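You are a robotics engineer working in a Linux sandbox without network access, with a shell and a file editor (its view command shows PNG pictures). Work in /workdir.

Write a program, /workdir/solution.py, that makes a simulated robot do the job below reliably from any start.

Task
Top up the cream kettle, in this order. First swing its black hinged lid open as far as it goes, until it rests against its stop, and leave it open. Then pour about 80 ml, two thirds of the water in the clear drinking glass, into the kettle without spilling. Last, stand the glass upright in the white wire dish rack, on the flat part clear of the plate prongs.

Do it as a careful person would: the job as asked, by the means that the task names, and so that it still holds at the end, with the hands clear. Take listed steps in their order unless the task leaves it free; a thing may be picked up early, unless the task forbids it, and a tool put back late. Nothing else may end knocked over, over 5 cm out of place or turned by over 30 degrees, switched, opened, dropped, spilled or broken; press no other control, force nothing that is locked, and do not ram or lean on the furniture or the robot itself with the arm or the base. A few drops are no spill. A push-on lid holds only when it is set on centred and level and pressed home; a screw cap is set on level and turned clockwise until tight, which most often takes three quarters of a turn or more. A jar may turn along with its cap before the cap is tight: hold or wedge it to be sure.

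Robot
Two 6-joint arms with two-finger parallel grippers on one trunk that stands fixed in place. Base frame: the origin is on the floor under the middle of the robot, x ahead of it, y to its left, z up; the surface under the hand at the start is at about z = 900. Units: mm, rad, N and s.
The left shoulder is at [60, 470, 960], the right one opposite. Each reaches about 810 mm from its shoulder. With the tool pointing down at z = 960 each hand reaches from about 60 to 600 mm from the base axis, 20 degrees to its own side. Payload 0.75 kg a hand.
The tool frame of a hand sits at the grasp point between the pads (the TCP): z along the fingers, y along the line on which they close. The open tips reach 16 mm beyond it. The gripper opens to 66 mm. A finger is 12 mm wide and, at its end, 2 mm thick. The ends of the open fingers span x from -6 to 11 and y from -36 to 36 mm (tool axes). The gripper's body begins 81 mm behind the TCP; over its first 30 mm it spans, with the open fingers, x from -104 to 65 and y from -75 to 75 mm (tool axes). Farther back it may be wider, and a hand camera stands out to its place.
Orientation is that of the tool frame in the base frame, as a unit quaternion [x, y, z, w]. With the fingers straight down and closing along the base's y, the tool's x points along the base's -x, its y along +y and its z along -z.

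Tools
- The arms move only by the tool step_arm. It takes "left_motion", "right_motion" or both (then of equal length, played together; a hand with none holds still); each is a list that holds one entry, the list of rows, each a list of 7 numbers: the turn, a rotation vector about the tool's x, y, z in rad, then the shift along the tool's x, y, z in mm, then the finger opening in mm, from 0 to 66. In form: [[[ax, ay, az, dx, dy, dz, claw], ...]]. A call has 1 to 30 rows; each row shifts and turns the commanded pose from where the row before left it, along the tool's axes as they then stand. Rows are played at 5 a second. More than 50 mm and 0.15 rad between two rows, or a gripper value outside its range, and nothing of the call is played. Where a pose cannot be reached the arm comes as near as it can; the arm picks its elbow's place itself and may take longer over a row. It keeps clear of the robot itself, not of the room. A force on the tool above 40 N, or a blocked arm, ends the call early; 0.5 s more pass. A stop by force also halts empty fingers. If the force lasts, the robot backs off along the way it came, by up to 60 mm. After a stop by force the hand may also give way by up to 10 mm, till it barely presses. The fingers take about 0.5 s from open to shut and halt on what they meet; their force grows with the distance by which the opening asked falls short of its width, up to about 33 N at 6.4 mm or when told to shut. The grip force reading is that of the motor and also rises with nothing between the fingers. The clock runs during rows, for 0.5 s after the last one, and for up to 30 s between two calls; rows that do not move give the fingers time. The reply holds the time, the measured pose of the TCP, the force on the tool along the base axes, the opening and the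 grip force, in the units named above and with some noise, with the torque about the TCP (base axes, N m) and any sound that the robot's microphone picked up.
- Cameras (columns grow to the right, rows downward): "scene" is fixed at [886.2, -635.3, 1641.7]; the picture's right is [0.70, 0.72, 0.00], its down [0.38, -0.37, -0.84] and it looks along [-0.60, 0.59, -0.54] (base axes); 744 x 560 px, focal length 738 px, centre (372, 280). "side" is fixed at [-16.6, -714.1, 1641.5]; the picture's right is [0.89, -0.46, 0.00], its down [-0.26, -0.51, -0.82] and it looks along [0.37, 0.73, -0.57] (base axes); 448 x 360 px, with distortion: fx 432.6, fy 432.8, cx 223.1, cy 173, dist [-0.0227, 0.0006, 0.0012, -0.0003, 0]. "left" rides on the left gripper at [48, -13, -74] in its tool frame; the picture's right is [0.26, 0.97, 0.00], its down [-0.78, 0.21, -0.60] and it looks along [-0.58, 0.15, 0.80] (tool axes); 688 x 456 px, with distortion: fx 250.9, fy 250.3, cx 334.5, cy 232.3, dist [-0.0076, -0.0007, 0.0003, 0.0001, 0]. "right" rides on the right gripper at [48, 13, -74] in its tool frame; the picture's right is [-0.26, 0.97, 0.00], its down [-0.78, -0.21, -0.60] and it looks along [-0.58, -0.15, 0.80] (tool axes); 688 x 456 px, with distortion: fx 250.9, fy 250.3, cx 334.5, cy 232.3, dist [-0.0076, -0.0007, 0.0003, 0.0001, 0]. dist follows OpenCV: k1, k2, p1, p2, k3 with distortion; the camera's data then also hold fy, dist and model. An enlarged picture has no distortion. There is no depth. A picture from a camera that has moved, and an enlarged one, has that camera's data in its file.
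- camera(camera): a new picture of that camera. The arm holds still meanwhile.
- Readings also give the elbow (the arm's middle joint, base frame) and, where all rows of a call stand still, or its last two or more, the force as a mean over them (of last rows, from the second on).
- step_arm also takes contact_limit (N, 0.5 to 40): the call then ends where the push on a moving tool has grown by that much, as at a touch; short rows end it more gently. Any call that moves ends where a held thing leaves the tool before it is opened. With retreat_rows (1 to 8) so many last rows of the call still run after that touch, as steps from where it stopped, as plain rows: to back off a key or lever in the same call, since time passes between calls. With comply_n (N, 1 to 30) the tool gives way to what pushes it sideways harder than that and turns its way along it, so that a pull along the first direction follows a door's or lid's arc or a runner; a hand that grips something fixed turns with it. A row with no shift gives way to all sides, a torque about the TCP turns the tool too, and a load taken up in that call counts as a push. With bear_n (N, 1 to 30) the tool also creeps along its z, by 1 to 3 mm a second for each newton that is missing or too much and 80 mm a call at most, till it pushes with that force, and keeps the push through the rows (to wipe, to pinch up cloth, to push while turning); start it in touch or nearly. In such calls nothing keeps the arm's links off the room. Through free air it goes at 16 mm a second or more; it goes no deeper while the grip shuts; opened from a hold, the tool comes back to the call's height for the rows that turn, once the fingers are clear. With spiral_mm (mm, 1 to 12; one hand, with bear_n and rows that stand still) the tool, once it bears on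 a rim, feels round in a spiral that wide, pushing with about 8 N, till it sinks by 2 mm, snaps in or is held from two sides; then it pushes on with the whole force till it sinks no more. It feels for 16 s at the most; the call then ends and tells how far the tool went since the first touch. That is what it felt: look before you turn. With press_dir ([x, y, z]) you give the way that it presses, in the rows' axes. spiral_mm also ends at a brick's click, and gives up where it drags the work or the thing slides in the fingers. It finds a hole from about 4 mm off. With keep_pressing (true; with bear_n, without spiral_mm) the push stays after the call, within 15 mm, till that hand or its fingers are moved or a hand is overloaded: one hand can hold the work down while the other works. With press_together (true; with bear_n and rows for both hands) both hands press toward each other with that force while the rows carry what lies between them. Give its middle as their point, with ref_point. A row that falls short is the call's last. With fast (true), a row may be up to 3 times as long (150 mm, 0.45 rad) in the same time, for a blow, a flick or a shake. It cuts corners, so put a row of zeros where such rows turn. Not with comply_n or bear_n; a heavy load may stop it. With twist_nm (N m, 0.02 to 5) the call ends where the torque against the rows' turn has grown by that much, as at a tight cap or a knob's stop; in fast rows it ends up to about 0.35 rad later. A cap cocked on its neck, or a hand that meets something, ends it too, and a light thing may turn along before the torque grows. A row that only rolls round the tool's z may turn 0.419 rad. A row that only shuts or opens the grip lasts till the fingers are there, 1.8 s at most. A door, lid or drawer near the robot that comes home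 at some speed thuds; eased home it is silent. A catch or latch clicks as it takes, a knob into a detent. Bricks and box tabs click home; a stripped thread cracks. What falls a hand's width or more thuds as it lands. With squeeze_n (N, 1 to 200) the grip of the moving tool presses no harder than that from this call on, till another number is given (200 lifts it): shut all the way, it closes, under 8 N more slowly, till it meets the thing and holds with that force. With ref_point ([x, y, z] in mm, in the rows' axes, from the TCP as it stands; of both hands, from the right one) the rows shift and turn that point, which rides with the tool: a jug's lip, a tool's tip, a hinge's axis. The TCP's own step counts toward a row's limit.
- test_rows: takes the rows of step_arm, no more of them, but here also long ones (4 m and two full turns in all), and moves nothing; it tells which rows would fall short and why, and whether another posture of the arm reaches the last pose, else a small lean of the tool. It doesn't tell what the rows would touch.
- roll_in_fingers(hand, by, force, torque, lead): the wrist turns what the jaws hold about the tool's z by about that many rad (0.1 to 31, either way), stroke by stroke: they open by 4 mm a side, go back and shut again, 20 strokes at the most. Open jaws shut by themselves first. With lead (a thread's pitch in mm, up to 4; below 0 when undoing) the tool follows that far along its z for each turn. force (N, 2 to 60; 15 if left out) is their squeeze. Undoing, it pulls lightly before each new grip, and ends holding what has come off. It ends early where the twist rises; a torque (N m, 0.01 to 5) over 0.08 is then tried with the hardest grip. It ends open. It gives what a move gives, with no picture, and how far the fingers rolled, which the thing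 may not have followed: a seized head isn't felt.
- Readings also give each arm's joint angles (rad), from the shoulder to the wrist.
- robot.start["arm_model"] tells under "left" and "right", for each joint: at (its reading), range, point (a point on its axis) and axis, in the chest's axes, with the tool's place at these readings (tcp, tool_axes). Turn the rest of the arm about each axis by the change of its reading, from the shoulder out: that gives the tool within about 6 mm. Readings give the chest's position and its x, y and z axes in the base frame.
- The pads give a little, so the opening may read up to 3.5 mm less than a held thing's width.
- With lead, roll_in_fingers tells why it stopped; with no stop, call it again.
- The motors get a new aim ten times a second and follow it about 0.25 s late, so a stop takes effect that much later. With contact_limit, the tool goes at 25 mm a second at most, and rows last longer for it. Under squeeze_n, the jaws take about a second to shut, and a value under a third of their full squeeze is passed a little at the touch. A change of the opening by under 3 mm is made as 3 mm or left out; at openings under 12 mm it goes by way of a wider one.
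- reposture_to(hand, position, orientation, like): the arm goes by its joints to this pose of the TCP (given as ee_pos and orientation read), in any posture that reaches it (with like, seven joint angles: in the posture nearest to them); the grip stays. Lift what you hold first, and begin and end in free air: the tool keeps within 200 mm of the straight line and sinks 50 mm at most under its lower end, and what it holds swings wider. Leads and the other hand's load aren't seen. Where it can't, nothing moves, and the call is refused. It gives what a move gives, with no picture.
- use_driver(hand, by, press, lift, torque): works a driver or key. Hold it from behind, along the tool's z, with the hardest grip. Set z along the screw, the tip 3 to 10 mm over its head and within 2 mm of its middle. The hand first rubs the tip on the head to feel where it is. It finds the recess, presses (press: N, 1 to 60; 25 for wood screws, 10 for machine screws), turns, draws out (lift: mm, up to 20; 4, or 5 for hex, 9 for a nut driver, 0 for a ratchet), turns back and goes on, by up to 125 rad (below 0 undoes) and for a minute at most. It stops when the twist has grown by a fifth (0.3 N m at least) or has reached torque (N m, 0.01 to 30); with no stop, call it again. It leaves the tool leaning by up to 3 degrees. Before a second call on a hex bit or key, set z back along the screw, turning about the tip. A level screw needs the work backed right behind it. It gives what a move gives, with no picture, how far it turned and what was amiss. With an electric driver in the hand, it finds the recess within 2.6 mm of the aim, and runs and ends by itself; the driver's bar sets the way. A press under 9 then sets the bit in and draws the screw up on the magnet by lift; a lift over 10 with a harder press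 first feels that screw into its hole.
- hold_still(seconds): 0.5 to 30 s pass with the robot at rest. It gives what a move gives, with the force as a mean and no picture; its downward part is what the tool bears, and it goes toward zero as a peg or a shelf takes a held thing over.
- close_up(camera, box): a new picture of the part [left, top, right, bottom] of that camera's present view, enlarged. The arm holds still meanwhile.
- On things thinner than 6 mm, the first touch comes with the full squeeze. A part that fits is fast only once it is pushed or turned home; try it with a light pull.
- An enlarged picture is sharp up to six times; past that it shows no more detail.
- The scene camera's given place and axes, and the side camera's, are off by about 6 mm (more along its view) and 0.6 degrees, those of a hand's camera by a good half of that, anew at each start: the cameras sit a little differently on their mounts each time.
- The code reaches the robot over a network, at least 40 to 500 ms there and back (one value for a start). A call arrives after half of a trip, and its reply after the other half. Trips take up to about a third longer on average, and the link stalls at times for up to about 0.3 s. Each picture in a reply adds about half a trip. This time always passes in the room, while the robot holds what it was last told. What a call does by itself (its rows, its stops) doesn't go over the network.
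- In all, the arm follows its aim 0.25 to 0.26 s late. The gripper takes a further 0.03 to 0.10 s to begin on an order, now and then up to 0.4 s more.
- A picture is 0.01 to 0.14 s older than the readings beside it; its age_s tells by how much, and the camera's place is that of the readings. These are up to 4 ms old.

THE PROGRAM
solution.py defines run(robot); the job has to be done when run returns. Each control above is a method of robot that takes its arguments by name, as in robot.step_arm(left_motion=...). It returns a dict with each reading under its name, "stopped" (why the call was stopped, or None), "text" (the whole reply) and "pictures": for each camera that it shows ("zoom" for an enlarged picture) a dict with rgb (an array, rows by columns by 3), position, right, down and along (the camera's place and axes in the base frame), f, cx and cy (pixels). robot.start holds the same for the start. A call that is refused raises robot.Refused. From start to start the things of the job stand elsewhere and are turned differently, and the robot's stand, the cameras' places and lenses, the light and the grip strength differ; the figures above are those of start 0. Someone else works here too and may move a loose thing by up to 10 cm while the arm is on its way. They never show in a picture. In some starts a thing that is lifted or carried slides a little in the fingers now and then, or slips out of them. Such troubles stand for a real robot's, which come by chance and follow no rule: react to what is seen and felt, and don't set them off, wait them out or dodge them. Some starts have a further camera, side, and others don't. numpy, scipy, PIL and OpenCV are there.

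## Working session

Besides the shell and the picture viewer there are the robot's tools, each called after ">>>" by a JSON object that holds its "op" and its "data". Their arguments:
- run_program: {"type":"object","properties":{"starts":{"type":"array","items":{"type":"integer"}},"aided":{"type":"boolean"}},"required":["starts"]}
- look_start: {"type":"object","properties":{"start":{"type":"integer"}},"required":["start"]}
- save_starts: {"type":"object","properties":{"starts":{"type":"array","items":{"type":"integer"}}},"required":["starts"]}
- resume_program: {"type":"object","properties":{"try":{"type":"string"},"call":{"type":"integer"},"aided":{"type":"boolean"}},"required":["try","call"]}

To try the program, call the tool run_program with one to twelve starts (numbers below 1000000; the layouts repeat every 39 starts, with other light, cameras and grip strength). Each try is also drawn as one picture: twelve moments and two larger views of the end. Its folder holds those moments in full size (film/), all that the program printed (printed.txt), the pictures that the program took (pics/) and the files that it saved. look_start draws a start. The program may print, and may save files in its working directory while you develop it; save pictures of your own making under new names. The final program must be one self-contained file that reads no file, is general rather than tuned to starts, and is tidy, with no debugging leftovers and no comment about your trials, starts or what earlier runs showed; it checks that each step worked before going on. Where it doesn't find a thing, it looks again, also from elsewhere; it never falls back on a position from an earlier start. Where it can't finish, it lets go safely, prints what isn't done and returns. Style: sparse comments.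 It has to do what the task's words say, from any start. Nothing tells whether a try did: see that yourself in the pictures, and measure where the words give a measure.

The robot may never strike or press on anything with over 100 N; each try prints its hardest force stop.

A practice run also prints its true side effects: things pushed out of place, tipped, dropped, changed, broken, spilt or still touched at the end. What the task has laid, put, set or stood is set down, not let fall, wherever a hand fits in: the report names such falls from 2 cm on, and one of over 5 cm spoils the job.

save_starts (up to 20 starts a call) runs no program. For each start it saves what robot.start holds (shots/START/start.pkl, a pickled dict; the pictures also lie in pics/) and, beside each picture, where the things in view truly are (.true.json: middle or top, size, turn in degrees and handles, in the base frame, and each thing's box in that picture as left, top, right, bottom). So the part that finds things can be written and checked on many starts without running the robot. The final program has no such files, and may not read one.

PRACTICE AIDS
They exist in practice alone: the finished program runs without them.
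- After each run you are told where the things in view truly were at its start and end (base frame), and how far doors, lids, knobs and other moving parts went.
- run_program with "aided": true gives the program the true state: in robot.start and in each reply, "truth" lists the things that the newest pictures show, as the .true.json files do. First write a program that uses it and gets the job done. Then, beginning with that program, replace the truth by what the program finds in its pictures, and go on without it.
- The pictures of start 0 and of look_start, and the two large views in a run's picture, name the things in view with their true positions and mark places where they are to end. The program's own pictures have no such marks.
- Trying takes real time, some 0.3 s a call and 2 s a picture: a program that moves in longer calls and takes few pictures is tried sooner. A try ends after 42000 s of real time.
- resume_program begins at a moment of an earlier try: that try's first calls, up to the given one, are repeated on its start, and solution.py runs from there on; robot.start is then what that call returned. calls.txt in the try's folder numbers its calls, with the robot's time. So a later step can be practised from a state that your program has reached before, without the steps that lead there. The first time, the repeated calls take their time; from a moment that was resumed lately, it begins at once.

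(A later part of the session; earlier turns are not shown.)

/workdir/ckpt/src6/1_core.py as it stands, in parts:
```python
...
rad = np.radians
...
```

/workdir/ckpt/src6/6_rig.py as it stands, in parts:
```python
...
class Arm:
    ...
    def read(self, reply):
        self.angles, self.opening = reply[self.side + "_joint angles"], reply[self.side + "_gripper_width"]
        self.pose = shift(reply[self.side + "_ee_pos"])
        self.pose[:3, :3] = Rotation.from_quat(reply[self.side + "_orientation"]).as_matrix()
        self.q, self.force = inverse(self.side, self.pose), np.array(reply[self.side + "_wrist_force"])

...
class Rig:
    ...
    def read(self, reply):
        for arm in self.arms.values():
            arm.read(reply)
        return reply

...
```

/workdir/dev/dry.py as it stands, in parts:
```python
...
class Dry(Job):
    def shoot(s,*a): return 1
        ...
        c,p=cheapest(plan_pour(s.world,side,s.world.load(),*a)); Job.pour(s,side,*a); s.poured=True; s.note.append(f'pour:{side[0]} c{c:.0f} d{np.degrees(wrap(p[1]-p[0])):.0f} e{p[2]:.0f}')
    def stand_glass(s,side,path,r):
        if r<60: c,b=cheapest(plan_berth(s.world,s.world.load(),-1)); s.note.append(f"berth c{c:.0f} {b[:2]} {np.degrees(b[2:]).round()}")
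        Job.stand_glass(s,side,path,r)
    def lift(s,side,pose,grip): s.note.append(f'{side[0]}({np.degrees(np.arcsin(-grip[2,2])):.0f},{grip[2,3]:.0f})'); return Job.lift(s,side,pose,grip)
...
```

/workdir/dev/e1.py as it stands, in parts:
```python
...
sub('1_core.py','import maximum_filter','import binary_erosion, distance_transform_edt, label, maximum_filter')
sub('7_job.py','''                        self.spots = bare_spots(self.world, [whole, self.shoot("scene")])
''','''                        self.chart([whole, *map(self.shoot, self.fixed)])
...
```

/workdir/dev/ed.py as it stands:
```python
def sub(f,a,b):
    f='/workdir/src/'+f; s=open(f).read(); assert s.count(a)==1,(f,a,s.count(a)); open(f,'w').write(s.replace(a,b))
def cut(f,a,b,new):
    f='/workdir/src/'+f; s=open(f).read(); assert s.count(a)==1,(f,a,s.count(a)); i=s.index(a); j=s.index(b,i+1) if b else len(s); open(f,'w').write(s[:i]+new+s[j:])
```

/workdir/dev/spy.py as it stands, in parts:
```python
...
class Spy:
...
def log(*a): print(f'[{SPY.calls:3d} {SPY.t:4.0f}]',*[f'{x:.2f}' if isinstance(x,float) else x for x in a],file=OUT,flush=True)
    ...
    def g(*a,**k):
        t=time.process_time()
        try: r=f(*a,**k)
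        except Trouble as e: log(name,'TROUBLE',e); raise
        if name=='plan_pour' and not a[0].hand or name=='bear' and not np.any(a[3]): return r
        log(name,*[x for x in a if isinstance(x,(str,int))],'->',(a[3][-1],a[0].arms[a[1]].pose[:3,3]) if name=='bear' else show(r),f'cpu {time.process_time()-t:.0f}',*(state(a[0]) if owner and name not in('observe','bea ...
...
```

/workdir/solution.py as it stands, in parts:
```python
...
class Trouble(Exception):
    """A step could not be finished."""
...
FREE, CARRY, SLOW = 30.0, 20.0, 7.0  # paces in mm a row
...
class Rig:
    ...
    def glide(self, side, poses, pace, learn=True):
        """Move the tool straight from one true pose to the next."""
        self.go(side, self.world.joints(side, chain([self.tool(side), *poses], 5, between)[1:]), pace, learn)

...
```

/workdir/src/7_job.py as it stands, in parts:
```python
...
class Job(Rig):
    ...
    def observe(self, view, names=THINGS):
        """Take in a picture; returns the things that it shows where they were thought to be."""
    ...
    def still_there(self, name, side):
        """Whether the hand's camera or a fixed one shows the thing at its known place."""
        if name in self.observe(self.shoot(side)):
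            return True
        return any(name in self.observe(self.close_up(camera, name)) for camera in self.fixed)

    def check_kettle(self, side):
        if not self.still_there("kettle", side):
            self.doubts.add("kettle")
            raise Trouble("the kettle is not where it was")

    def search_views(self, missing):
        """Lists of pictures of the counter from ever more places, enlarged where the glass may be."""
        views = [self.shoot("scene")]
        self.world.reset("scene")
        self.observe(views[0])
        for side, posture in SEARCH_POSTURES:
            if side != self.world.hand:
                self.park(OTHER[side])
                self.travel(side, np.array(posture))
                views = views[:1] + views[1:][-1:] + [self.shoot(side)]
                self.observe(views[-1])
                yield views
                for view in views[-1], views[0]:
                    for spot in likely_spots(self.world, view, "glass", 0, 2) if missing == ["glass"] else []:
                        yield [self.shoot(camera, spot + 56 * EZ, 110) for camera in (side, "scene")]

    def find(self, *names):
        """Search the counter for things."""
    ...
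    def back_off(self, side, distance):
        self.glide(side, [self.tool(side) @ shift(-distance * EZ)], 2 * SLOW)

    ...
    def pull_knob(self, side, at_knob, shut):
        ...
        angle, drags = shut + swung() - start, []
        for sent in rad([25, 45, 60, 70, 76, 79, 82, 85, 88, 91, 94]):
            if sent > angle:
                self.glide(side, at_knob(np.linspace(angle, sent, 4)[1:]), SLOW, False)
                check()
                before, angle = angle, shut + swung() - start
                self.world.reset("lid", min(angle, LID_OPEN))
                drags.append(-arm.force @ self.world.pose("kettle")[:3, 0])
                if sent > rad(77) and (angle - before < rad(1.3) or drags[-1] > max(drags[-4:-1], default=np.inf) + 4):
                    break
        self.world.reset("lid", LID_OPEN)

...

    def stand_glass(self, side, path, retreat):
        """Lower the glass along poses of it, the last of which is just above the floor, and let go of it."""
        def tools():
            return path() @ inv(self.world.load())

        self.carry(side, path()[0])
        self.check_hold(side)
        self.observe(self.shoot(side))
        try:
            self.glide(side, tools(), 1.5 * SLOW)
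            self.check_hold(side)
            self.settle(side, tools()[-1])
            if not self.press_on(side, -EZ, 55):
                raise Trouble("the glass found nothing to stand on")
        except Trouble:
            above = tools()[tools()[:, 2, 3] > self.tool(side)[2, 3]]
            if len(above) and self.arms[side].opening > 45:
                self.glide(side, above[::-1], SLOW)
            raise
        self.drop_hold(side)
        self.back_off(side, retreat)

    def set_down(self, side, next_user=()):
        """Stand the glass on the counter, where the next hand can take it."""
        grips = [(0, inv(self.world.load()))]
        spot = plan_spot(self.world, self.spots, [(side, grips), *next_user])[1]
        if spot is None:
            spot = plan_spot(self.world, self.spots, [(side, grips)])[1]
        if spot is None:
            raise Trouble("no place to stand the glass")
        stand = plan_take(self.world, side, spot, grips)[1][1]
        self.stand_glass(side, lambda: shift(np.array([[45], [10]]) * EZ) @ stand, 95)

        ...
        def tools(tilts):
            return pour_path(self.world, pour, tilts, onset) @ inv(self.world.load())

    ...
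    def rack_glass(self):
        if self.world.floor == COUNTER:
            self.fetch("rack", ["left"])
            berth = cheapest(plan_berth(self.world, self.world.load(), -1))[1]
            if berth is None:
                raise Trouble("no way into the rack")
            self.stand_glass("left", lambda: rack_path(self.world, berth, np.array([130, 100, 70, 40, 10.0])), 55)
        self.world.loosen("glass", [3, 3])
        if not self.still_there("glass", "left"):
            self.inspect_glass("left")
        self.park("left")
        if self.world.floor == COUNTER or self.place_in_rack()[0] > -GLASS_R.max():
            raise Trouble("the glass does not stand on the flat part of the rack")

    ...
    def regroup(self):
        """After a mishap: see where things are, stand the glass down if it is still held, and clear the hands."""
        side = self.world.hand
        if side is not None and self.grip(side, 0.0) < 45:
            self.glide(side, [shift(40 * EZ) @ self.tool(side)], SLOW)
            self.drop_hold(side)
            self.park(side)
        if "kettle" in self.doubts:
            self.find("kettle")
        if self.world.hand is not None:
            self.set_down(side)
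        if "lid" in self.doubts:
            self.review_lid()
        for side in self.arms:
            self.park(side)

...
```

```bash
cd /workdir/dev && python - <<'E'
from ed import *
sub('7_job.py','if sent > rad(77) and (angle','if angle > rad(77) and (angle')
E
python - <<'E'
import pickle,glob,re,numpy as np
for d in sorted(glob.glob('/workdir/runs/02[78]_start*')):
    txt=open(d+'/log.txt').read()
    w=[float(x) for x in re.findall(r'\] water -> ([\d.]+)',txt)]
    t=[(a,b,c) for a,b,c in re.findall(r'check_hold.* tilt (\d+) ([\d.]+) (\[.*?\])',txt) if int(a)>25]
    p=re.findall(r'plan_pour (\w+) -> (.*?) cpu',txt); g=re.findall(r'grip \w+ -> (5[\d.]+)',txt)
    i=txt.find('] pour '); after=re.search(r'check_hold.* tilt (\d+) ([\d.]+) (\[.*?\])',txt[i:]) if i>0 else None
    if len(w)>1 and t: print(d.split('start')[1],f'{w[0]-w[-1]:.0f} left {w[-1]:.0f}',p[-1],g[-2],t[-1],after and after.groups())
E
```

```text
10 78 left 43 ('right', '[(7, -60, 8)]') 52.90 ('42', '41.80', '[-0.1  0.3]') ('1', '0.90', '[-0.1 -0. ]')
13 84 left 36 ('left', '[(16, -75, 30)]') 56.20 ('27', '27.10', '[-2.   0.1]') ('2', '2.70', '[ 0.  -3.3]')
20 78 left 41 ('left', '[(9, -60, 8)]') 54.60 ('26', '25.70', '[0.5 0.2]') ('1', '0.70', '[0.2 0.2]')
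23 80 left 39 ('right', '[(8, -60, 8)]') 54.30 ('42', '42.10', '[-0.1  0.3]') ('4', '4.70', '[-1.5 -4.4]')
30 85 left 37 ('left', '[(8, 60, 8)]') 54.00 ('42', '41.30', '[ 0.1 -1.4]') ('1', '0.70', '[ 0. -0.]')
31 83 left 39 ('right', '[(7, 60, 8)]') 53.40 ('26', '25.20', '[-0.5  0.4]') ('3', '0.70', '[1.6 0.8]')
35 80 left 41 ('left', '[(50, 60, 45)]') 54.00 ('43', '42.40', '[ 0.2 -0.3]') ('0', '0.70', '[0.3 0.5]')
36 78 left 41 ('left', '[(13, 75, 30)]') 53.30 ('43', '43.10', '[-0.2 -0.6]') ('0', '1.00', '[0.2 0.6]')
38 74 left 47 ('right', '[(19, -45, 45)]') 54.30 ('42', '42.90', '[1.  0.4]') ('1', '0.50', '[0.7 0.1]')
4 81 left 40 ('right', '[(13, 60, 18)]') 52.80 ('43', '42.80', '[-0.6 -1.4]') ('1', '0.70', '[-0.7 -0.7]')
6 78 left 40 ('right', '[(7, 60, 8)]') 52.80 ('43', '43.90', '[-0.2 -0.1]') ('0', '0.50', '[ 0.5 -0.6]')
1014 80 left 39 ('left', '[(8, -60, 8)]') 53.10 ('42', '41.50', '[ 4.1 -1.2]') ('1', '1.70', '[ 4.7 -0. ]')
1015 77 left 45 ('left', '[(10, -60, 8)]') 53.70 ('42', '42.10', '[0.2 0.3]') ('1', '0.80', '[-0.1 -0.2]')
1016 88 left 33 ('left', '[(7, 60, 8)]') 52.80 ('43', '42.70', '[-0.6 -0.5]') ('3', '2.40', '[-2.3 -1.1]')
1017 81 left 40 ('left', '[(22, -75, 30)]') 55.50 ('43', '42.40', '[-0.3  0.9]') ('1', '0.50', '[-0.7  0.7]')
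1019 79 left 45 ('left', '[(18, -60, 45)]') 54.00 ('41', '41.20', '[0.  0.4]') ('0', '0.50', '[0.6 0.3]')
1021 73 left 47 ('left', '[(17, -60, 30)]') 56.00 ('43', '43.70', '[0.8 2.1]') ('2', '2.00', '[0.8 0.2]')
1022 77 left 44 ('left', '[(29, -60, 45)]') 54.70 ('27', '25.60', '[0.2 0.9]') ('1', '0.80', '[1.  0.2]')
1023 78 left 44 ('left', '[(18, -60, 45)]') 53.20 ('42', '42.40', '[0.2 0.4]') ('1', '0.80', '[0.7 0.4]')
1025 76 left 47 ('left', '[(7, 60, 8)]') 53.70 ('41', '41.80', '[-0.7 -0.1]') ('1', '1.80', '[-0.8 -0.9]')
1026 81 left 42 ('left', '[(15, 75, 18)]') 53.70 ('41', '41.00', '[ 5.9 -2.9]') ('2', '1.60', '[ 5.1 -2.8]')
1028 79 left 42 ('left', '[(41, 60, 45)]') 54.50 ('43', '43.00', '[-0.2  0.1]') ('1', '0.70', '[0.  0.4]')
1029 84 left 36 ('left', '[(8, 45, 8)]') 53.00 ('43', '42.10', '[ 0.2 -1.8]') ('1', '0.90', '[ 0.5 -1. ]')
```

```bash
cd /workdir/dev && python - <<'E'
from ed import *
import re
cut('7_job.py','    def check_kettle(self, side):','    def search_views','''    def confirm(self, name, side):
        if not self.still_there(name, side):
            self.doubts.add(name)
            raise Trouble(f"the {name} is not where it was")

''')
f='/workdir/src/7_job.py'; s=open(f).read(); s=re.sub(r'check_kettle\((\w+)\)',r'confirm("kettle", \1)',s); open(f,'w').write(s)
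sub('7_job.py','''    def stand_glass(self, side, path, retreat):''','''    def stand_glass(self, side, path, in_rack):''')
sub('7_job.py','''        self.observe(self.shoot(side))
        try:
            self.glide(side, tools(), 1.5 * SLOW)''','''        if in_rack:
            self.confirm("rack", side)
        else:
            self.observe(self.shoot(side))
        try:
            self.glide(side, tools(), 1.5 * SLOW)''')
sub('7_job.py','self.back_off(side, retreat)','self.back_off(side, 55 if in_rack else 95)')
sub('7_job.py','EZ) @ stand, 95)','EZ) @ stand, in_rack=False)')
sub('7_job.py','40, 10.0])), 55)','40, 10.0])), in_rack=True)')
sub('7_job.py','''        if "kettle" in self.doubts:
            self.find("kettle")
''','''        for name in ("kettle", "rack"):
            if name in self.doubts:
                self.find(name)
''')
E
sed -i 's/def stand_glass(s,side,path,r):/def stand_glass(s,side,path,in_rack):/; s/if r<60: c,b/if in_rack: c,b/; s/Job.stand_glass(s,side,path,r)/Job.stand_glass(s,side,path,in_rack)/' dry.py; python dry.py 17 | cut -c1-150; grep -c check_kettle ../src/7_job.py; cd .. && cat src/*.py dev/spy.py > solution.py
```

```text
17 ok lid:r l(30,40) pour:l c9 d-60 e8 l(55,84) berth c31 [-80. 130.] [-3. 14.] rack=39@42 rackT=30@58 looks4 rows856 room0.18 cpu10
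0
```

>>> {"op": "run_program", "data": {"starts": [1030,1032,1033,1035,1036,1038,1039,1041,1042,1046,1047,1048], "aided": true}}

```text
start 1030: the program ran to its end; ended at 434 s after 197 calls; force stops 0; side effects: none; picture: runs/029_start1030/film.png
truly, at the start (base frame, mm): kettle lid middle [404.0, -122.0, 1099.0], turned to -0.0 degrees (shut 0.0, open 82.0); drinking glass middle [454.0, 125.0, 956.0], turned 114.0 degrees; kettle middle [403.0, -150.0, 998.0], turned -92.0 degrees; rack top [595.0, 260.0, 928.0], turned -90.0 degrees; sponge middle [450.0, 555.0, 916.0]; dishwasher tablet middle [567.0, -482.0, 911.0], turned -86.0 degrees; mug middle [565.0, -375.0, 947.0], turned -130.0 degrees; steel scourer middle [563.0, 556.0, 915.0]; dishwasher tablet middle [570.0, -520.0, 911.0], turned -83.0 degrees; tablet dish middle [570.0, -520.0, 917.0], turned -86.0 degrees; dishwasher tablet middle [573.0, -558.0, 911.0], turned -80.0 degrees; kettle switch middle [306.0, -172.0, 922.0], turned to -0.0 degrees (shut 0.0, open 14.0); washing-up liquid middle [665.0, 555.0, 1012.0], turned -15.0 degrees
truly, at the end (base frame, mm): kettle lid middle [402.0, -173.0, 1156.0], turned to 82.0 degrees (shut 0.0, open 82.0); drinking glass middle [621.0, 389.0, 984.0], turned -179.0 degrees; kettle middle [402.0, -152.0, 998.0], turned -92.0 degrees; rack top [595.0, 260.0, 928.0], turned -90.0 degrees; sponge middle [450.0, 555.0, 916.0]; steel scourer middle [563.0, 556.0, 915.0]; dishwasher tablet middle [567.0, -482.0, 911.0], turned -86.0 degrees; mug middle [565.0, -375.0, 947.0], turned -130.0 degrees; dishwasher tablet middle [570.0, -520.0, 911.0], turned -83.0 degrees; tablet dish middle [570.0, -520.0, 917.0],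 turned -86.0 degrees; dishwasher tablet middle [573.0, -558.0, 911.0], turned -80.0 degrees; kettle switch middle [305.0, -173.0, 922.0], turned to 0.0 degrees (shut 0.0, open 14.0); washing-up liquid middle [665.0, 555.0, 1012.0], turned -15.0 degrees
truly, parts that move: kettle lid turns from 0 (shut) to 82 (open) degrees: -0 at the start, -0 to 82 on the way, 82 at the end; kettle switch turns from 0 (shut) to 14 (open) degrees: -0 at the start, -0 to -0 on the way, 0 at the end; dishwasher program dial turns from 0 (shut) to 240 (open) degrees: 0 at the start, 0 to 0 on the way, 0 at the end; top kitchen unit drawer slides from 0 (shut) to 460 (open) mm: 0 at the start, 0 to 0 on the way, 0 at the end; soap pump slides from 0 (shut) to 13 (open) mm: -0 at the start, -0 to -0 on the way, -0 at the end
Poured 79 of 121 ml.

start 1032: the program ran to its end; ended at 407 s after 192 calls; force stops 0; side effects: none; picture: runs/029_start1032/film.png
truly, at the start (base frame, mm): kettle lid middle [321.0, -22.0, 1099.0], turned to -0.0 degrees (shut 0.0, open 82.0); drinking glass middle [429.0, 360.0, 956.0], turned -153.0 degrees; kettle middle [318.0, 6.0, 998.0], turned 97.0 degrees; rack top [595.0, 310.0, 928.0], turned -90.0 degrees; sponge middle [450.0, 605.0, 916.0]; dishwasher tablet middle [567.0, -432.0, 911.0], turned -86.0 degrees; dishwasher tablet middle [570.0, -470.0, 911.0], turned -83.0 degrees; tablet dish middle [570.0, -470.0, 917.0], turned -86.0 degrees; dishwasher tablet middle [573.0, -508.0, 911.0], turned -80.0 degrees; mug middle [565.0, -325.0, 947.0], turned -130.0 degrees; steel scourer middle [563.0, 606.0, 915.0]; dishwasher program dial middle [255.0, 340.0, 777.0], turned to 0.0 degrees (shut 0.0, open 240.0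); washing-up liquid middle [665.0, 605.0, 1012.0], turned -15.0 degrees; carrot end middle [615.0, -665.0, 914.0], turned -80.0 degrees; carrot end middle [595.0, -700.0, 918.0], turned 50.0 degrees
truly, at the end (base frame, mm): kettle lid middle [314.0, 26.0, 1156.0], turned to 81.8 degrees (shut 0.0, open 82.0); drinking glass middle [623.0, 439.0, 984.0], turned 31.0 degrees; kettle middle [317.0, 4.0, 998.0], turned 97.0 degrees; rack top [595.0, 310.0, 928.0], turned -90.0 degrees; sponge middle [450.0, 605.0, 916.0]; dishwasher tablet middle [567.0, -432.0, 911.0], turned -86.0 degrees; dishwasher tablet middle [570.0, -470.0, 911.0], turned -83.0 degrees; tablet dish middle [570.0, -470.0, 917.0], turned -86.0 degrees; dishwasher tablet middle [573.0, -508.0, 911.0], turned -80.0 degrees; mug middle [565.0, -325.0, 947.0], turned -130.0 degrees; steel scourer middle [563.0, 606.0, 915.0]; dishwasher program dial middle [255.0, 340.0, 777.0], turned to 0.0 degrees (shut 0.0, open 240.0); washing-up liquid middle [665.0, 605.0, 1012.0], turned -15.0 degrees
truly, parts that move: kettle lid turns from 0 (shut) to 82 (open) degrees: -0 at the start, -0 to 82 on the way, 81.8 at the end; dishwasher program dial turns from 0 (shut) to 240 (open) degrees: 0 at the start, 0 to 0 on the way, 0 at the end; kettle switch turns from 0 (shut) to 14 (open) degrees: -0 at the start, -0 to -0 on the way, 0 at the end; top kitchen unit drawer slides from 0 (shut) to 460 (open) mm: 0 at the start, 0 to 0 on the way, 0 at the end; soap pump slides from 0 (shut) to 13 (open) mm: -0 at the start, -0 to -0 on the way, -0 at the end
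Poured 78 of 120 ml.

start 1033: the program crashed; ended at 311 s after 134 calls; force stops 0; side effects: kettle was pushed out of place; picture: runs/029_start1033/film.png
truly, at the start (base frame, mm): kettle lid middle [323.0, -141.0, 1099.0], turned to -0.0 degrees (shut 0.0, open 82.0); drinking glass middle [329.0, 87.0, 956.0], turned 78.0 degrees; kettle middle [331.0, -114.0, 998.0], turned 73.0 degrees; rack top [595.0, 210.0, 928.0], turned -90.0 degrees; sponge middle [450.0, 505.0, 916.0]; mug middle [565.0, -425.0, 947.0], turned -130.0 degrees; steel scourer middle [563.0, 506.0, 915.0]; dishwasher tablet middle [567.0, -532.0, 911.0], turned -86.0 degrees; dishwasher tablet middle [570.0, -570.0, 911.0], turned -83.0 degrees; tablet dish middle [570.0, -570.0, 917.0], turned -86.0 degrees; dishwasher tablet middle [573.0, -608.0, 911.0], turned -80.0 degrees; washing-up liquid middle [665.0, 505.0, 1012.0], turned -15.0 degrees; kettle switch middle [431.0, -120.0, 922.0], turned to -0.0 degrees (shut 0.0, open 14.0); top kitchen unit drawer middle [484.0, -353.0, 772.0], slid to 0.0 (shut 0.0, open 460.0); dishwasher program dial middle [255.0, 240.0, 777.0], turned to 0.0 degrees (shut 0.0, open 240.0)
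truly, at the end (base frame, mm): kettle lid middle [383.0, -333.0, 1102.0], turned to 2.9 degrees (shut 0.0, open 82.0); drinking glass middle [329.0, 87.0, 956.0], turned 78.0 degrees; kettle middle [375.0, -306.0, 998.0], turned 107.0 degrees; rack top [595.0, 210.0, 928.0], turned -90.0 degrees; sponge middle [450.0, 505.0, 916.0]; mug middle [565.0, -425.0, 947.0], turned -130.0 degrees; kettle switch middle [460.0, -254.0, 922.0], turned to 0.0 degrees (shut 0.0, open 14.0); steel scourer middle [563.0, 506.0, 915.0]; dishwasher tablet middle [567.0, -532.0, 911.0], turned -86.0 degrees; dishwasher tablet middle [570.0, -570.0, 911.0], turned -83.0 degrees; tablet dish middle [570.0, -570.0, 917.0], turned -86.0 degrees; dishwasher tablet middle [573.0, -608.0, 911.0], turned -80.0 degrees; washing-up liquid middle [665.0, 505.0, 1012.0], turned -15.0 degrees; top kitchen unit drawer middle [484.0, -353.0, 772.0], slid to 0.0 (shut 0.0, open 460.0)
truly, parts that move: kettle lid turns from 0 (shut) to 82 (open) degrees: -0 at the start, -0 to 82 on the way, 2.9 at the end; kettle switch turns from 0 (shut) to 14 (open) degrees: -0 at the start, -0 to -0 on the way, 0 at the end; top kitchen unit drawer slides from 0 (shut) to 460 (open) mm: 0 at the start, 0 to 0 on the way, 0 at the end; dishwasher program dial turns from 0 (shut) to 240 (open) degrees: 0 at the start, 0 to 0 on the way, 0 at the end; dishwasher start button slides from 0 (shut) to 2 (open) mm: -0 at the start, -0 to -0 on the way, -0 at the end; dishwasher power button slides from 0 (shut) to 2 (open) mm: -0 at the start, -0 to -0 on the way, -0 at the end
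Setback: the kettle is not where it was
Setback: the kettle is not where it was
Traceback (most recent call last):
  File "solution.py", line 1967, in run
    try: _run(SPY)
         ~~~~^^^^^
  File "solution.py", line 1882, in run
    while steps and job.persist(steps[0][1]):
                    ~~~~~~~~~~~^^^^^^^^^^^^^
  File "solution.py", line 1871, in persist
    step()
    ~~~~^^
  File "solution.py", line 1785, in top_up
    self.open_lid()
    ~~~~~~~~~~~~~^^
  File "solution.py", line 1528, in open_lid
    self.swing_lid()
    ~~~~~~~~~~~~~~^^
  File "solution.py", line 1926, in g
    try: r=f(*a,**k)
           ~^^^^^^^^
  File "solution.py", line 1552, in swing_lid
    plan = plan_opening(self.world)[1]
           ~~~~~~~~~~~~^^^^^^^^^^^^
  File "solution.py", line 1929, in g
    log(name,*[x for x in a if isinstance(x,(str,int))],'->',(a[3][-1],a[0].arms[a[1]].pose[:3,3]) if name=='bear' else show(r),f'cpu {time.process_time()-t:.0f}',*(state(a[0]) if owner and name not in('observe','bear','resync') else [])); return r
                                                                                                                        ~~~~^^^
  File "solution.py", line 1933, in <lambda>
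    traced(None,'water_level',lambda r:np.round(r,2).tolist()); traced(None,'bare_spots',len); traced(None,'located',lambda r:r is not None); traced(None,'plan_spot'); traced(None,'plan_opening',lambda r:(round(r[0]),r[1] and r[1][0],r[1] and r[1][2]))
                                                                                                                                                                                                             ~~~~~^^^^^^
OverflowError: cannot convert float infinity to integer

start 1035: the program ran to its end; ended at 454 s after 188 calls; force stops 0; side effects: none; picture: runs/029_start1035/film.png
truly, at the start (base frame, mm): kettle lid middle [339.0, -10.0, 1099.0], turned to -0.0 degrees (shut 0.0, open 82.0); drinking glass middle [375.0, 158.0, 956.0], turned -128.0 degrees; kettle middle [367.0, -11.0, 998.0], turned -2.0 degrees; rack top [595.0, 310.0, 928.0], turned -90.0 degrees; sponge middle [450.0, 605.0, 916.0]; dishwasher tablet middle [567.0, -432.0, 911.0], turned -86.0 degrees; dishwasher tablet middle [570.0, -470.0, 911.0], turned -83.0 degrees; tablet dish middle [570.0, -470.0, 917.0], turned -86.0 degrees; dishwasher tablet middle [573.0, -508.0, 911.0], turned -80.0 degrees; mug middle [565.0, -325.0, 947.0], turned -130.0 degrees; steel scourer middle [563.0, 606.0, 915.0]; dishwasher program dial middle [255.0, 340.0, 777.0], turned to 0.0 degrees (shut 0.0, open 240.0); washing-up liquid middle [665.0, 605.0, 1012.0], turned -15.0 degrees; kettle switch middle [388.0, -109.0, 922.0], turned to -0.0 degrees (shut 0.0, open 14.0); carrot end middle [615.0, -665.0, 914.0], turned -80.0 degrees; carrot end middle [595.0, -700.0, 918.0], turned 50.0 degrees
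truly, at the end (base frame, mm): kettle lid middle [390.0, -9.0, 1156.0], turned to 82.0 degrees (shut 0.0, open 82.0); drinking glass middle [624.0, 439.0, 984.0], turned -48.0 degrees; kettle middle [368.0, -9.0, 998.0], turned -1.0 degrees; rack top [595.0, 310.0, 928.0], turned -90.0 degrees; sponge middle [450.0, 605.0, 916.0]; dishwasher tablet middle [570.0, -470.0, 911.0], turned -83.0 degrees; dishwasher tablet middle [567.0, -432.0, 911.0], turned -86.0 degrees; tablet dish middle [570.0, -470.0, 917.0], turned -86.0 degrees; dishwasher tablet middle [573.0, -508.0, 911.0], turned -80.0 degrees; steel scourer middle [563.0, 606.0, 915.0]; mug middle [565.0, -325.0, 947.0], turned -130.0 degrees; dishwasher program dial middle [255.0, 340.0, 777.0], turned to 0.0 degrees (shut 0.0, open 240.0); washing-up liquid middle [665.0, 605.0, 1012.0], turned -15.0 degrees; carrot end middle [615.0, -665.0, 914.0], turned -80.0 degrees; carrot end middle [595.0, -700.0, 918.0], turned 50.0 degrees; kettle switch middle [390.0, -106.0, 922.0], turned to 0.0 degrees (shut 0.0, open 14.0)
truly, parts that move: kettle lid turns from 0 (shut) to 82 (open) degrees: -0 at the start, -0 to 82 on the way, 82 at the end; dishwasher program dial turns from 0 (shut) to 240 (open) degrees: 0 at the start, 0 to 0 on the way, 0 at the end; kettle switch turns from 0 (shut) to 14 (open) degrees: -0 at the start, -0 to -0 on the way, 0 at the end; dishwasher power button slides from 0 (shut) to 2 (open) mm: -0 at the start, -0 to -0 on the way, -0 at the end; dishwasher start button slides from 0 (shut) to 2 (open) mm: -0 at the start, -0 to -0 on the way, -0 at the end; top kitchen unit drawer slides from 0 (shut) to 460 (open) mm: 0 at the start, 0 to 0 on the way, 0 at the end; soap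 pump slides from 0 (shut) to 13 (open) mm: -0 at the start, -0 to -0 on the way, -0 at the end
Poured 79 of 120 ml.

start 1036: the program ran to its end; ended at 390 s after 189 calls; force stops 0; side effects: none; picture: runs/029_start1036/film.png
truly, at the start (base frame, mm): kettle lid middle [346.0, -64.0, 1099.0], turned to -0.0 degrees (shut 0.0, open 82.0); drinking glass middle [446.0, 281.0, 956.0], turned 21.0 degrees; kettle middle [362.0, -87.0, 998.0], turned -55.0 degrees; rack top [595.0, 310.0, 928.0], turned -90.0 degrees; sponge middle [450.0, 605.0, 916.0]; dishwasher tablet middle [570.0, -470.0, 911.0], turned -83.0 degrees; dishwasher tablet middle [567.0, -432.0, 911.0], turned -86.0 degrees; tablet dish middle [570.0, -470.0, 917.0], turned -86.0 degrees; dishwasher tablet middle [573.0, -508.0, 911.0], turned -80.0 degrees; mug middle [565.0, -325.0, 947.0], turned -130.0 degrees; steel scourer middle [563.0, 606.0, 915.0]; kettle switch middle [296.0, -162.0, 922.0], turned to -0.0 degrees (shut 0.0, open 14.0); dishwasher program dial middle [255.0, 340.0, 777.0], turned to 0.0 degrees (shut 0.0, open 240.0); washing-up liquid middle [665.0, 605.0, 1012.0], turned -15.0 degrees; carrot end middle [615.0, -665.0, 914.0], turned -80.0 degrees; carrot end middle [595.0, -700.0, 918.0], turned 50.0 degrees
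truly, at the end (base frame, mm): kettle lid middle [376.0, -103.0, 1156.0], turned to 81.9 degrees (shut 0.0, open 82.0); drinking glass middle [622.0, 441.0, 984.0], turned 77.0 degrees; kettle middle [363.0, -85.0, 998.0], turned -54.0 degrees; rack top [595.0, 310.0, 928.0], turned -90.0 degrees; sponge middle [450.0, 605.0, 916.0]; dishwasher tablet middle [570.0, -470.0, 911.0], turned -83.0 degrees; dishwasher tablet middle [567.0, -432.0, 911.0], turned -86.0 degrees; tablet dish middle [570.0, -470.0, 917.0], turned -86.0 degrees; dishwasher tablet middle [573.0, -508.0, 911.0], turned -80.0 degrees; steel scourer middle [563.0, 606.0, 915.0]; mug middle [565.0, -325.0, 947.0], turned -130.0 degrees; kettle switch middle [298.0, -161.0, 922.0], turned to 0.0 degrees (shut 0.0, open 14.0); dishwasher program dial middle [255.0, 340.0, 777.0], turned to 0.0 degrees (shut 0.0, open 240.0); washing-up liquid middle [665.0, 605.0, 1012.0], turned -15.0 degrees; carrot end middle [615.0, -665.0, 914.0], turned -80.0 degrees; carrot end middle [595.0, -700.0, 918.0], turned 50.0 degrees
truly, parts that move: kettle lid turns from 0 (shut) to 82 (open) degrees: -0 at the start, -0 to 82 on the way, 81.9 at the end; kettle switch turns from 0 (shut) to 14 (open) degrees: -0 at the start, -0 to -0 on the way, 0 at the end; dishwasher program dial turns from 0 (shut) to 240 (open) degrees: 0 at the start, 0 to 0 on the way, 0 at the end; top kitchen unit drawer slides from 0 (shut) to 460 (open) mm: 0 at the start, 0 to 0 on the way, 0 at the end; soap pump slides from 0 (shut) to 13 (open) mm: -0 at the start, -0 to -0 on the way, -0 at the end
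Poured 82 of 119 ml.

start 1038: the program ran to its end; ended at 458 s after 188 calls; force stops 0; side effects: none; picture: runs/029_start1038/film.png
truly, at the start (base frame, mm): kettle lid middle [368.0, -31.0, 1099.0], turned to -0.0 degrees (shut 0.0, open 82.0); drinking glass middle [443.0, 227.0, 956.0], turned 106.0 degrees; kettle middle [351.0, -53.0, 998.0], turned -127.0 degrees; rack top [595.0, 310.0, 928.0], turned -90.0 degrees; sponge middle [450.0, 605.0, 916.0]; dishwasher tablet middle [567.0, -432.0, 911.0], turned -86.0 degrees; dishwasher tablet middle [570.0, -470.0, 911.0], turned -83.0 degrees; tablet dish middle [570.0, -470.0, 917.0], turned -86.0 degrees; dishwasher tablet middle [573.0, -508.0, 911.0], turned -80.0 degrees; mug middle [565.0, -325.0, 947.0], turned -130.0 degrees; steel scourer middle [563.0, 606.0, 915.0]; washing-up liquid middle [665.0, 605.0, 1012.0], turned -15.0 degrees; carrot end middle [615.0, -665.0, 914.0], turned -80.0 degrees; carrot end middle [595.0, -700.0, 918.0], turned 50.0 degrees
truly, at the end (base frame, mm): kettle lid middle [338.0, -70.0, 1156.0], turned to 81.8 degrees (shut 0.0, open 82.0); drinking glass middle [624.0, 440.0, 984.0], turned -176.0 degrees; kettle middle [351.0, -52.0, 998.0], turned -126.0 degrees; rack top [595.0, 310.0, 928.0], turned -90.0 degrees; sponge middle [450.0, 605.0, 916.0]; dishwasher tablet middle [567.0, -432.0, 911.0], turned -86.0 degrees; dishwasher tablet middle [570.0, -470.0, 911.0], turned -83.0 degrees; tablet dish middle [570.0, -470.0, 917.0], turned -86.0 degrees; dishwasher tablet middle [573.0, -508.0, 911.0], turned -80.0 degrees; steel scourer middle [563.0, 606.0, 915.0]; mug middle [565.0, -325.0, 947.0], turned -130.0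 degrees; washing-up liquid middle [665.0, 605.0, 1012.0], turned -15.0 degrees; carrot end middle [615.0, -665.0, 914.0], turned -80.0 degrees
truly, parts that move: kettle lid turns from 0 (shut) to 82 (open) degrees: -0 at the start, -0 to 82 on the way, 81.8 at the end; kettle switch turns from 0 (shut) to 14 (open) degrees: -0 at the start, -0 to -0 on the way, 0 at the end; dishwasher program dial turns from 0 (shut) to 240 (open) degrees: 0 at the start, 0 to 0 on the way, 0 at the end; top kitchen unit drawer slides from 0 (shut) to 460 (open) mm: 0 at the start, 0 to 0 on the way, 0 at the end; soap pump slides from 0 (shut) to 13 (open) mm: -0 at the start, -0 to -0 on the way, -0 at the end
Poured 79 of 120 ml.

start 1039: the program ran to its end; ended at 414 s after 217 calls; force stops 0; side effects: none; picture: runs/029_start1039/film.png
truly, at the start (base frame, mm): kettle lid middle [394.0, 29.0, 1099.0], turned to -0.0 degrees (shut 0.0, open 82.0); drinking glass middle [339.0, 262.0, 956.0], turned -115.0 degrees; kettle middle [408.0, 53.0, 998.0], turned 61.0 degrees; rack top [645.0, 360.0, 928.0], turned -90.0 degrees; sponge middle [500.0, 655.0, 916.0]; dishwasher power button middle [314.0, 450.0, 771.0], slid to -0.0 (shut 0.0, open 2.0); dishwasher program dial middle [305.0, 390.0, 777.0], turned to 0.0 degrees (shut 0.0, open 240.0); dishwasher tablet middle [623.0, -458.0, 911.0], turned -80.0 degrees; dishwasher tablet middle [620.0, -420.0, 911.0], turned -83.0 degrees; tablet dish middle [620.0, -420.0, 917.0], turned -86.0 degrees; dishwasher tablet middle [617.0, -382.0, 911.0], turned -86.0 degrees; steel scourer middle [613.0, 656.0, 915.0]; mug middle [615.0, -275.0, 947.0], turned -130.0 degrees
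truly, at the end (base frame, mm): kettle lid middle [427.0, 137.0, 1156.0], turned to 82.0 degrees (shut 0.0, open 82.0); drinking glass middle [672.0, 490.0, 984.0], turned -47.0 degrees; kettle middle [416.0, 118.0, 998.0], turned 60.0 degrees; rack top [645.0, 360.0, 928.0], turned -90.0 degrees; sponge middle [500.0, 655.0, 916.0]; dishwasher power button middle [314.0, 450.0, 771.0], slid to -0.0 (shut 0.0, open 2.0); dishwasher tablet middle [623.0, -458.0, 911.0], turned -80.0 degrees; dishwasher tablet middle [620.0, -420.0, 911.0], turned -83.0 degrees; tablet dish middle [620.0, -420.0, 917.0], turned -86.0 degrees; dishwasher tablet middle [617.0, -382.0, 911.0], turned -86.0 degrees; steel scourer middle [613.0, 656.0, 915.0]; mug middle [615.0, -275.0, 947.0], turned -130.0 degrees
truly, parts that move: kettle lid turns from 0 (shut) to 82 (open) degrees: -0 at the start, -0 to 82 on the way, 82 at the end; dishwasher power button slides from 0 (shut) to 2 (open) mm: -0 at the start, -0 to -0 on the way, -0 at the end; dishwasher program dial turns from 0 (shut) to 240 (open) degrees: 0 at the start, 0 to 0 on the way, 0 at the end; kettle switch turns from 0 (shut) to 14 (open) degrees: -0 at the start, -0 to -0 on the way, 0 at the end; dishwasher start button slides from 0 (shut) to 2 (open) mm: -0 at the start, -0 to -0 on the way, -0 at the end; top kitchen unit drawer slides from 0 (shut) to 460 (open) mm: 0 at the start, 0 to 0 on the way, 0 at the end; soap pump slides from 0 (shut) to 13 (open) mm: -0 at the start, -0 to -0 on the way, -0 at the end
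Setback: the kettle is not where it was
Poured 79 of 121 ml.

start 1041: the program ran to its end; ended at 408 s after 186 calls; force stops 0; side effects: none; picture: runs/029_start1041/film.png
truly, at the start (base frame, mm): kettle lid middle [378.0, 42.0, 1099.0], turned to -0.0 degrees (shut 0.0, open 82.0); drinking glass middle [433.0, 194.0, 956.0], turned -60.0 degrees; kettle middle [350.0, 41.0, 998.0], turned -176.0 degrees; rack top [595.0, 310.0, 928.0], turned -90.0 degrees; sponge middle [450.0, 605.0, 916.0]; dishwasher tablet middle [567.0, -432.0, 911.0], turned -86.0 degrees; dishwasher tablet middle [570.0, -470.0, 911.0], turned -83.0 degrees; tablet dish middle [570.0, -470.0, 917.0], turned -86.0 degrees; dishwasher tablet middle [573.0, -508.0, 911.0], turned -80.0 degrees; mug middle [565.0, -325.0, 947.0], turned -130.0 degrees; steel scourer middle [563.0, 606.0, 915.0]; dishwasher program dial middle [255.0, 340.0, 777.0], turned to 0.0 degrees (shut 0.0, open 240.0); kettle switch middle [318.0, 135.0, 922.0], turned to -0.0 degrees (shut 0.0, open 14.0); washing-up liquid middle [665.0, 605.0, 1012.0], turned -15.0 degrees; carrot end middle [615.0, -665.0, 914.0], turned -80.0 degrees; carrot end middle [595.0, -700.0, 918.0], turned 50.0 degrees
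truly, at the end (base frame, mm): kettle lid middle [334.0, 41.0, 1156.0], turned to 81.9 degrees (shut 0.0, open 82.0); drinking glass middle [621.0, 439.0, 984.0], turned 14.0 degrees; kettle middle [355.0, 43.0, 998.0], turned -175.0 degrees; rack top [595.0, 310.0, 928.0], turned -90.0 degrees; sponge middle [450.0, 605.0, 916.0]; dishwasher tablet middle [567.0, -432.0, 911.0], turned -86.0 degrees; dishwasher tablet middle [570.0, -470.0, 911.0], turned -83.0 degrees; tablet dish middle [570.0, -470.0, 917.0], turned -86.0 degrees; dishwasher tablet middle [573.0, -508.0, 911.0], turned -80.0 degrees; steel scourer middle [563.0, 606.0, 915.0]; mug middle [565.0, -325.0, 947.0], turned -130.0 degrees; kettle switch middle [322.0, 137.0, 922.0], turned to 0.0 degrees (shut 0.0, open 14.0); washing-up liquid middle [665.0, 605.0, 1012.0], turned -15.0 degrees; carrot end middle [615.0, -665.0, 914.0], turned -80.0 degrees
truly, parts that move: kettle lid turns from 0 (shut) to 82 (open) degrees: -0 at the start, -0 to 82 on the way, 81.9 at the end; dishwasher program dial turns from 0 (shut) to 240 (open) degrees: 0 at the start, 0 to 0 on the way, 0 at the end; kettle switch turns from 0 (shut) to 14 (open) degrees: -0 at the start, -0 to -0 on the way, 0 at the end; dishwasher start button slides from 0 (shut) to 2 (open) mm: -0 at the start, -0 to -0 on the way, -0 at the end; top kitchen unit drawer slides from 0 (shut) to 460 (open) mm: 0 at the start, 0 to 0 on the way, 0 at the end; soap pump slides from 0 (shut) to 13 (open) mm: -0 at the start, -0 to -0 on the way, -0 at the end
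Poured 82 of 122 ml.

start 1042: the program ran to its end; ended at 402 s after 194 calls; force stops 0; side effects: none; picture: runs/029_start1042/film.png
truly, at the start (base frame, mm): kettle lid middle [418.0, -41.0, 1099.0], turned to -0.0 degrees (shut 0.0, open 82.0); drinking glass middle [456.0, 206.0, 956.0], turned -1.0 degrees; kettle middle [423.0, -13.0, 998.0], turned 82.0 degrees; rack top [695.0, 210.0, 928.0], turned -90.0 degrees; sponge middle [550.0, 505.0, 916.0]; dishwasher power button middle [364.0, 300.0, 771.0], slid to -0.0 (shut 0.0, open 2.0); mug middle [665.0, -425.0, 947.0], turned -130.0 degrees; steel scourer middle [663.0, 506.0, 915.0]; dishwasher tablet middle [667.0, -532.0, 911.0], turned -86.0 degrees; dishwasher program dial middle [355.0, 240.0, 777.0], turned to 0.0 degrees (shut 0.0, open 240.0)
truly, at the end (base frame, mm): kettle lid middle [423.0, 6.0, 1156.0], turned to 81.9 degrees (shut 0.0, open 82.0); drinking glass middle [701.0, 339.0, 984.0], turned 10.0 degrees; kettle middle [420.0, -15.0, 998.0], turned 82.0 degrees; rack top [695.0, 210.0, 928.0], turned -90.0 degrees; sponge middle [550.0, 505.0, 916.0]; mug middle [665.0, -425.0, 947.0], turned -130.0 degrees; steel scourer middle [663.0, 506.0, 915.0]; dishwasher program dial middle [355.0, 240.0, 777.0], turned to 0.0 degrees (shut 0.0, open 240.0)
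truly, parts that move: kettle lid turns from 0 (shut) to 82 (open) degrees: -0 at the start, -0 to 82 on the way, 81.9 at the end; dishwasher power button slides from 0 (shut) to 2 (open) mm: -0 at the start, -0 to -0 on the way, -0 at the end; dishwasher program dial turns from 0 (shut) to 240 (open) degrees: 0 at the start, 0 to 0 on the way, 0 at the end; kettle switch turns from 0 (shut) to 14 (open) degrees: -0 at the start, -0 to -0 on the way, 0 at the end; dishwasher start button slides from 0 (shut) to 2 (open) mm: -0 at the start, -0 to -0 on the way, -0 at the end; soap pump slides from 0 (shut) to 13 (open) mm: -0 at the start, -0 to -0 on the way, -0 at the end
Poured 77 of 124 ml.

start 1046: the program ran to its end; ended at 447 s after 188 calls; force stops 0; side effects: none; picture: runs/029_start1046/film.png
truly, at the start (base frame, mm): kettle lid middle [329.0, -132.0, 1099.0], turned to -0.0 degrees (shut 0.0, open 82.0); drinking glass middle [333.0, 198.0, 956.0], turned -126.0 degrees; kettle middle [354.0, -146.0, 998.0], turned -28.0 degrees; rack top [595.0, 260.0, 928.0], turned -90.0 degrees; sponge middle [450.0, 555.0, 916.0]; kettle switch middle [329.0, -242.0, 922.0], turned to -0.0 degrees (shut 0.0, open 14.0); dishwasher tablet middle [567.0, -482.0, 911.0], turned -86.0 degrees; mug middle [565.0, -375.0, 947.0], turned -130.0 degrees; dishwasher tablet middle [570.0, -520.0, 911.0], turned -83.0 degrees; steel scourer middle [563.0, 556.0, 915.0]; tablet dish middle [570.0, -520.0, 917.0], turned -86.0 degrees; dishwasher tablet middle [573.0, -558.0, 911.0], turned -80.0 degrees; dishwasher power button middle [264.0, 350.0, 771.0], slid to -0.0 (shut 0.0, open 2.0); washing-up liquid middle [665.0, 555.0, 1012.0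], turned -15.0 degrees; dishwasher program dial middle [255.0, 290.0, 777.0], turned to 0.0 degrees (shut 0.0, open 240.0)
truly, at the end (base frame, mm): kettle lid middle [370.0, -154.0, 1156.0], turned to 82.0 degrees (shut 0.0, open 82.0); drinking glass middle [623.0, 391.0, 984.0], turned -49.0 degrees; kettle middle [351.0, -144.0, 998.0], turned -29.0 degrees; rack top [595.0, 260.0, 928.0], turned -90.0 degrees; sponge middle [450.0, 555.0, 916.0]; kettle switch middle [325.0, -240.0, 922.0], turned to 0.0 degrees (shut 0.0, open 14.0); dishwasher tablet middle [567.0, -482.0, 911.0], turned -86.0 degrees; mug middle [565.0, -375.0, 947.0], turned -130.0 degrees; steel scourer middle [563.0, 556.0, 915.0]; dishwasher tablet middle [570.0, -520.0, 911.0], turned -83.0 degrees; tablet dish middle [570.0, -520.0, 917.0], turned -86.0 degrees; dishwasher tablet middle [573.0, -558.0, 911.0], turned -80.0 degrees; dishwasher power button middle [264.0, 350.0, 771.0], slid to -0.0 (shut 0.0, open 2.0); washing-up liquid middle [665.0, 555.0, 1012.0], turned -15.0 degrees; dishwasher program dial middle [255.0, 290.0, 777.0], turned to 0.0 degrees (shut 0.0, open 240.0)
truly, parts that move: kettle lid turns from 0 (shut) to 82 (open) degrees: -0 at the start, -0 to 82 on the way, 82 at the end; kettle switch turns from 0 (shut) to 14 (open) degrees: -0 at the start, -0 to -0 on the way, 0 at the end; dishwasher power button slides from 0 (shut) to 2 (open) mm: -0 at the start, -0 to -0 on the way, -0 at the end; dishwasher program dial turns from 0 (shut) to 240 (open) degrees: 0 at the start, 0 to 0 on the way, 0 at the end; dishwasher start button slides from 0 (shut) to 2 (open) mm: -0 at the start, -0 to -0 on the way, -0 at the end; top kitchen unit drawer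 slides from 0 (shut) to 460 (open) mm: 0 at the start, 0 to 0 on the way, 0 at the end; soap pump slides from 0 (shut) to 13 (open) mm: -0 at the start, -0 to -0 on the way, -0 at the end
Poured 91 of 120 ml.

start 1047: the program ran to its end; ended at 420 s after 189 calls; force stops 0; side effects: none; picture: runs/029_start1047/film.png
truly, at the start (base frame, mm): kettle lid middle [378.0, -12.0, 1099.0], turned to -0.0 degrees (shut 0.0, open 82.0); drinking glass middle [277.0, 279.0, 956.0], turned -180.0 degrees; kettle middle [351.0, -4.0, 998.0], turned 166.0 degrees; rack top [595.0, 360.0, 928.0], turned -90.0 degrees; sponge middle [450.0, 655.0, 916.0]; dishwasher tablet middle [573.0, -458.0, 911.0], turned -80.0 degrees; dishwasher tablet middle [570.0, -420.0, 911.0], turned -83.0 degrees; tablet dish middle [570.0, -420.0, 917.0], turned -86.0 degrees; dishwasher tablet middle [567.0, -382.0, 911.0], turned -86.0 degrees; dishwasher program dial middle [255.0, 390.0, 777.0], turned to 0.0 degrees (shut 0.0, open 240.0); steel scourer middle [563.0, 656.0, 915.0]; mug middle [565.0, -275.0, 947.0], turned -130.0 degrees; carrot end middle [595.0, -650.0, 918.0], turned 50.0 degrees; carrot end middle [615.0, -615.0, 914.0], turned -80.0 degrees; side plate middle [615.0, -640.0, 910.0], turned -90.0 degrees; washing-up liquid middle [665.0, 655.0, 1012.0], turned -15.0 degrees
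truly, at the end (base frame, mm): kettle lid middle [328.0, 1.0, 1156.0], turned to 82.0 degrees (shut 0.0, open 82.0); drinking glass middle [622.0, 490.0, 984.0], turned -119.0 degrees; kettle middle [349.0, -4.0, 998.0], turned 166.0 degrees; rack top [595.0, 360.0, 928.0], turned -90.0 degrees; sponge middle [450.0, 655.0, 916.0]; dishwasher tablet middle [573.0, -458.0, 911.0], turned -80.0 degrees; dishwasher tablet middle [570.0, -420.0, 911.0], turned -83.0 degrees; tablet dish middle [570.0, -420.0, 917.0], turned -86.0 degrees; dishwasher tablet middle [567.0, -382.0, 911.0], turned -86.0 degrees; dishwasher program dial middle [255.0, 390.0, 777.0], turned to 0.0 degrees (shut 0.0, open 240.0); steel scourer middle [563.0, 656.0, 915.0]; mug middle [565.0, -275.0, 947.0], turned -130.0 degrees; carrot end middle [595.0, -650.0, 918.0], turned 50.0 degrees; carrot end middle [615.0, -615.0, 914.0], turned -80.0 degrees; side plate middle [615.0, -640.0, 910.0], turned -90.0 degrees; washing-up liquid middle [665.0, 655.0, 1012.0], turned -15.0 degrees
truly, parts that move: kettle lid turns from 0 (shut) to 82 (open) degrees: -0 at the start, -0 to 82 on the way, 82 at the end; dishwasher program dial turns from 0 (shut) to 240 (open) degrees: 0 at the start, 0 to 0 on the way, 0 at the end; kettle switch turns from 0 (shut) to 14 (open) degrees: -0 at the start, -0 to -0 on the way, 0 at the end; dishwasher power button slides from 0 (shut) to 2 (open) mm: -0 at the start, -0 to -0 on the way, -0 at the end; top kitchen unit drawer slides from 0 (shut) to 460 (open) mm: 0 at the start, 0 to 0 on the way, 0 at the end; dishwasher start button slides from 0 (shut) to 2 (open) mm: -0 at the start, -0 to -0 on the way, -0 at the end; soap pump slides from 0 (shut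) to 13 (open) mm: -0 at the start, -0 to -0 on the way, -0 at the end
Poured 79 of 121 ml.

start 1048: the program ran to its end; ended at 499 s after 252 calls; force stops 0; side effects: none; picture: runs/029_start1048/film.png
truly, at the start (base frame, mm): kettle lid middle [365.0, -38.0, 1099.0], turned to -0.0 degrees (shut 0.0, open 82.0); drinking glass middle [310.0, 246.0, 956.0], turned 10.0 degrees; kettle middle [361.0, -10.0, 998.0], turned 99.0 degrees; rack top [595.0, 260.0, 928.0], turned -90.0 degrees; sponge middle [450.0, 555.0, 916.0]; dishwasher tablet middle [567.0, -482.0, 911.0], turned -86.0 degrees; mug middle [565.0, -375.0, 947.0], turned -130.0 degrees; steel scourer middle [563.0, 556.0, 915.0]; dishwasher tablet middle [570.0, -520.0, 911.0], turned -83.0 degrees; tablet dish middle [570.0, -520.0, 917.0], turned -86.0 degrees; dishwasher tablet middle [573.0, -558.0, 911.0], turned -80.0 degrees; dishwasher power button middle [264.0, 350.0, 771.0], slid to -0.0 (shut 0.0, open 2.0); washing-up liquid middle [665.0, 555.0, 1012.0], turned -15.0 degrees; dishwasher program dial middle [255.0, 290.0, 777.0], turned to 0.0 degrees (shut 0.0, open 240.0)
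truly, at the end (base frame, mm): kettle lid middle [358.0, 9.0, 1156.0], turned to 82.0 degrees (shut 0.0, open 82.0); drinking glass middle [622.0, 388.0, 984.0], turned 84.0 degrees; kettle middle [362.0, -13.0, 998.0], turned 97.0 degrees; rack top [595.0, 260.0, 928.0], turned -90.0 degrees; sponge middle [450.0, 555.0, 916.0]; steel scourer middle [563.0, 556.0, 915.0]; dishwasher tablet middle [567.0, -482.0, 911.0], turned -86.0 degrees; mug middle [565.0, -375.0, 947.0], turned -130.0 degrees; dishwasher tablet middle [570.0, -520.0, 911.0], turned -83.0 degrees; tablet dish middle [570.0, -520.0, 917.0], turned -86.0 degrees; dishwasher tablet middle [573.0, -558.0, 911.0], turned -80.0 degrees; dishwasher power button middle [264.0, 350.0, 771.0], slid to -0.0 (shut 0.0, open 2.0); washing-up liquid middle [665.0, 555.0, 1012.0], turned -15.0 degrees; dishwasher program dial middle [255.0, 290.0, 777.0], turned to 0.0 degrees (shut 0.0, open 240.0)
truly, parts that move: kettle lid turns from 0 (shut) to 82 (open) degrees: -0 at the start, -0 to 82 on the way, 82 at the end; dishwasher power button slides from 0 (shut) to 2 (open) mm: -0 at the start, -0 to -0 on the way, -0 at the end; dishwasher program dial turns from 0 (shut) to 240 (open) degrees: 0 at the start, 0 to 0 on the way, 0 at the end; kettle switch turns from 0 (shut) to 14 (open) degrees: -0 at the start, -0 to -0 on the way, 0 at the end; top kitchen unit drawer slides from 0 (shut) to 460 (open) mm: 0 at the start, 0 to 0 on the way, 0 at the end; soap pump slides from 0 (shut) to 13 (open) mm: -0 at the start, -0 to -0 on the way, -0 at the end
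Setback: no way to tilt the glass over the kettle
Poured 77 of 120 ml.
```

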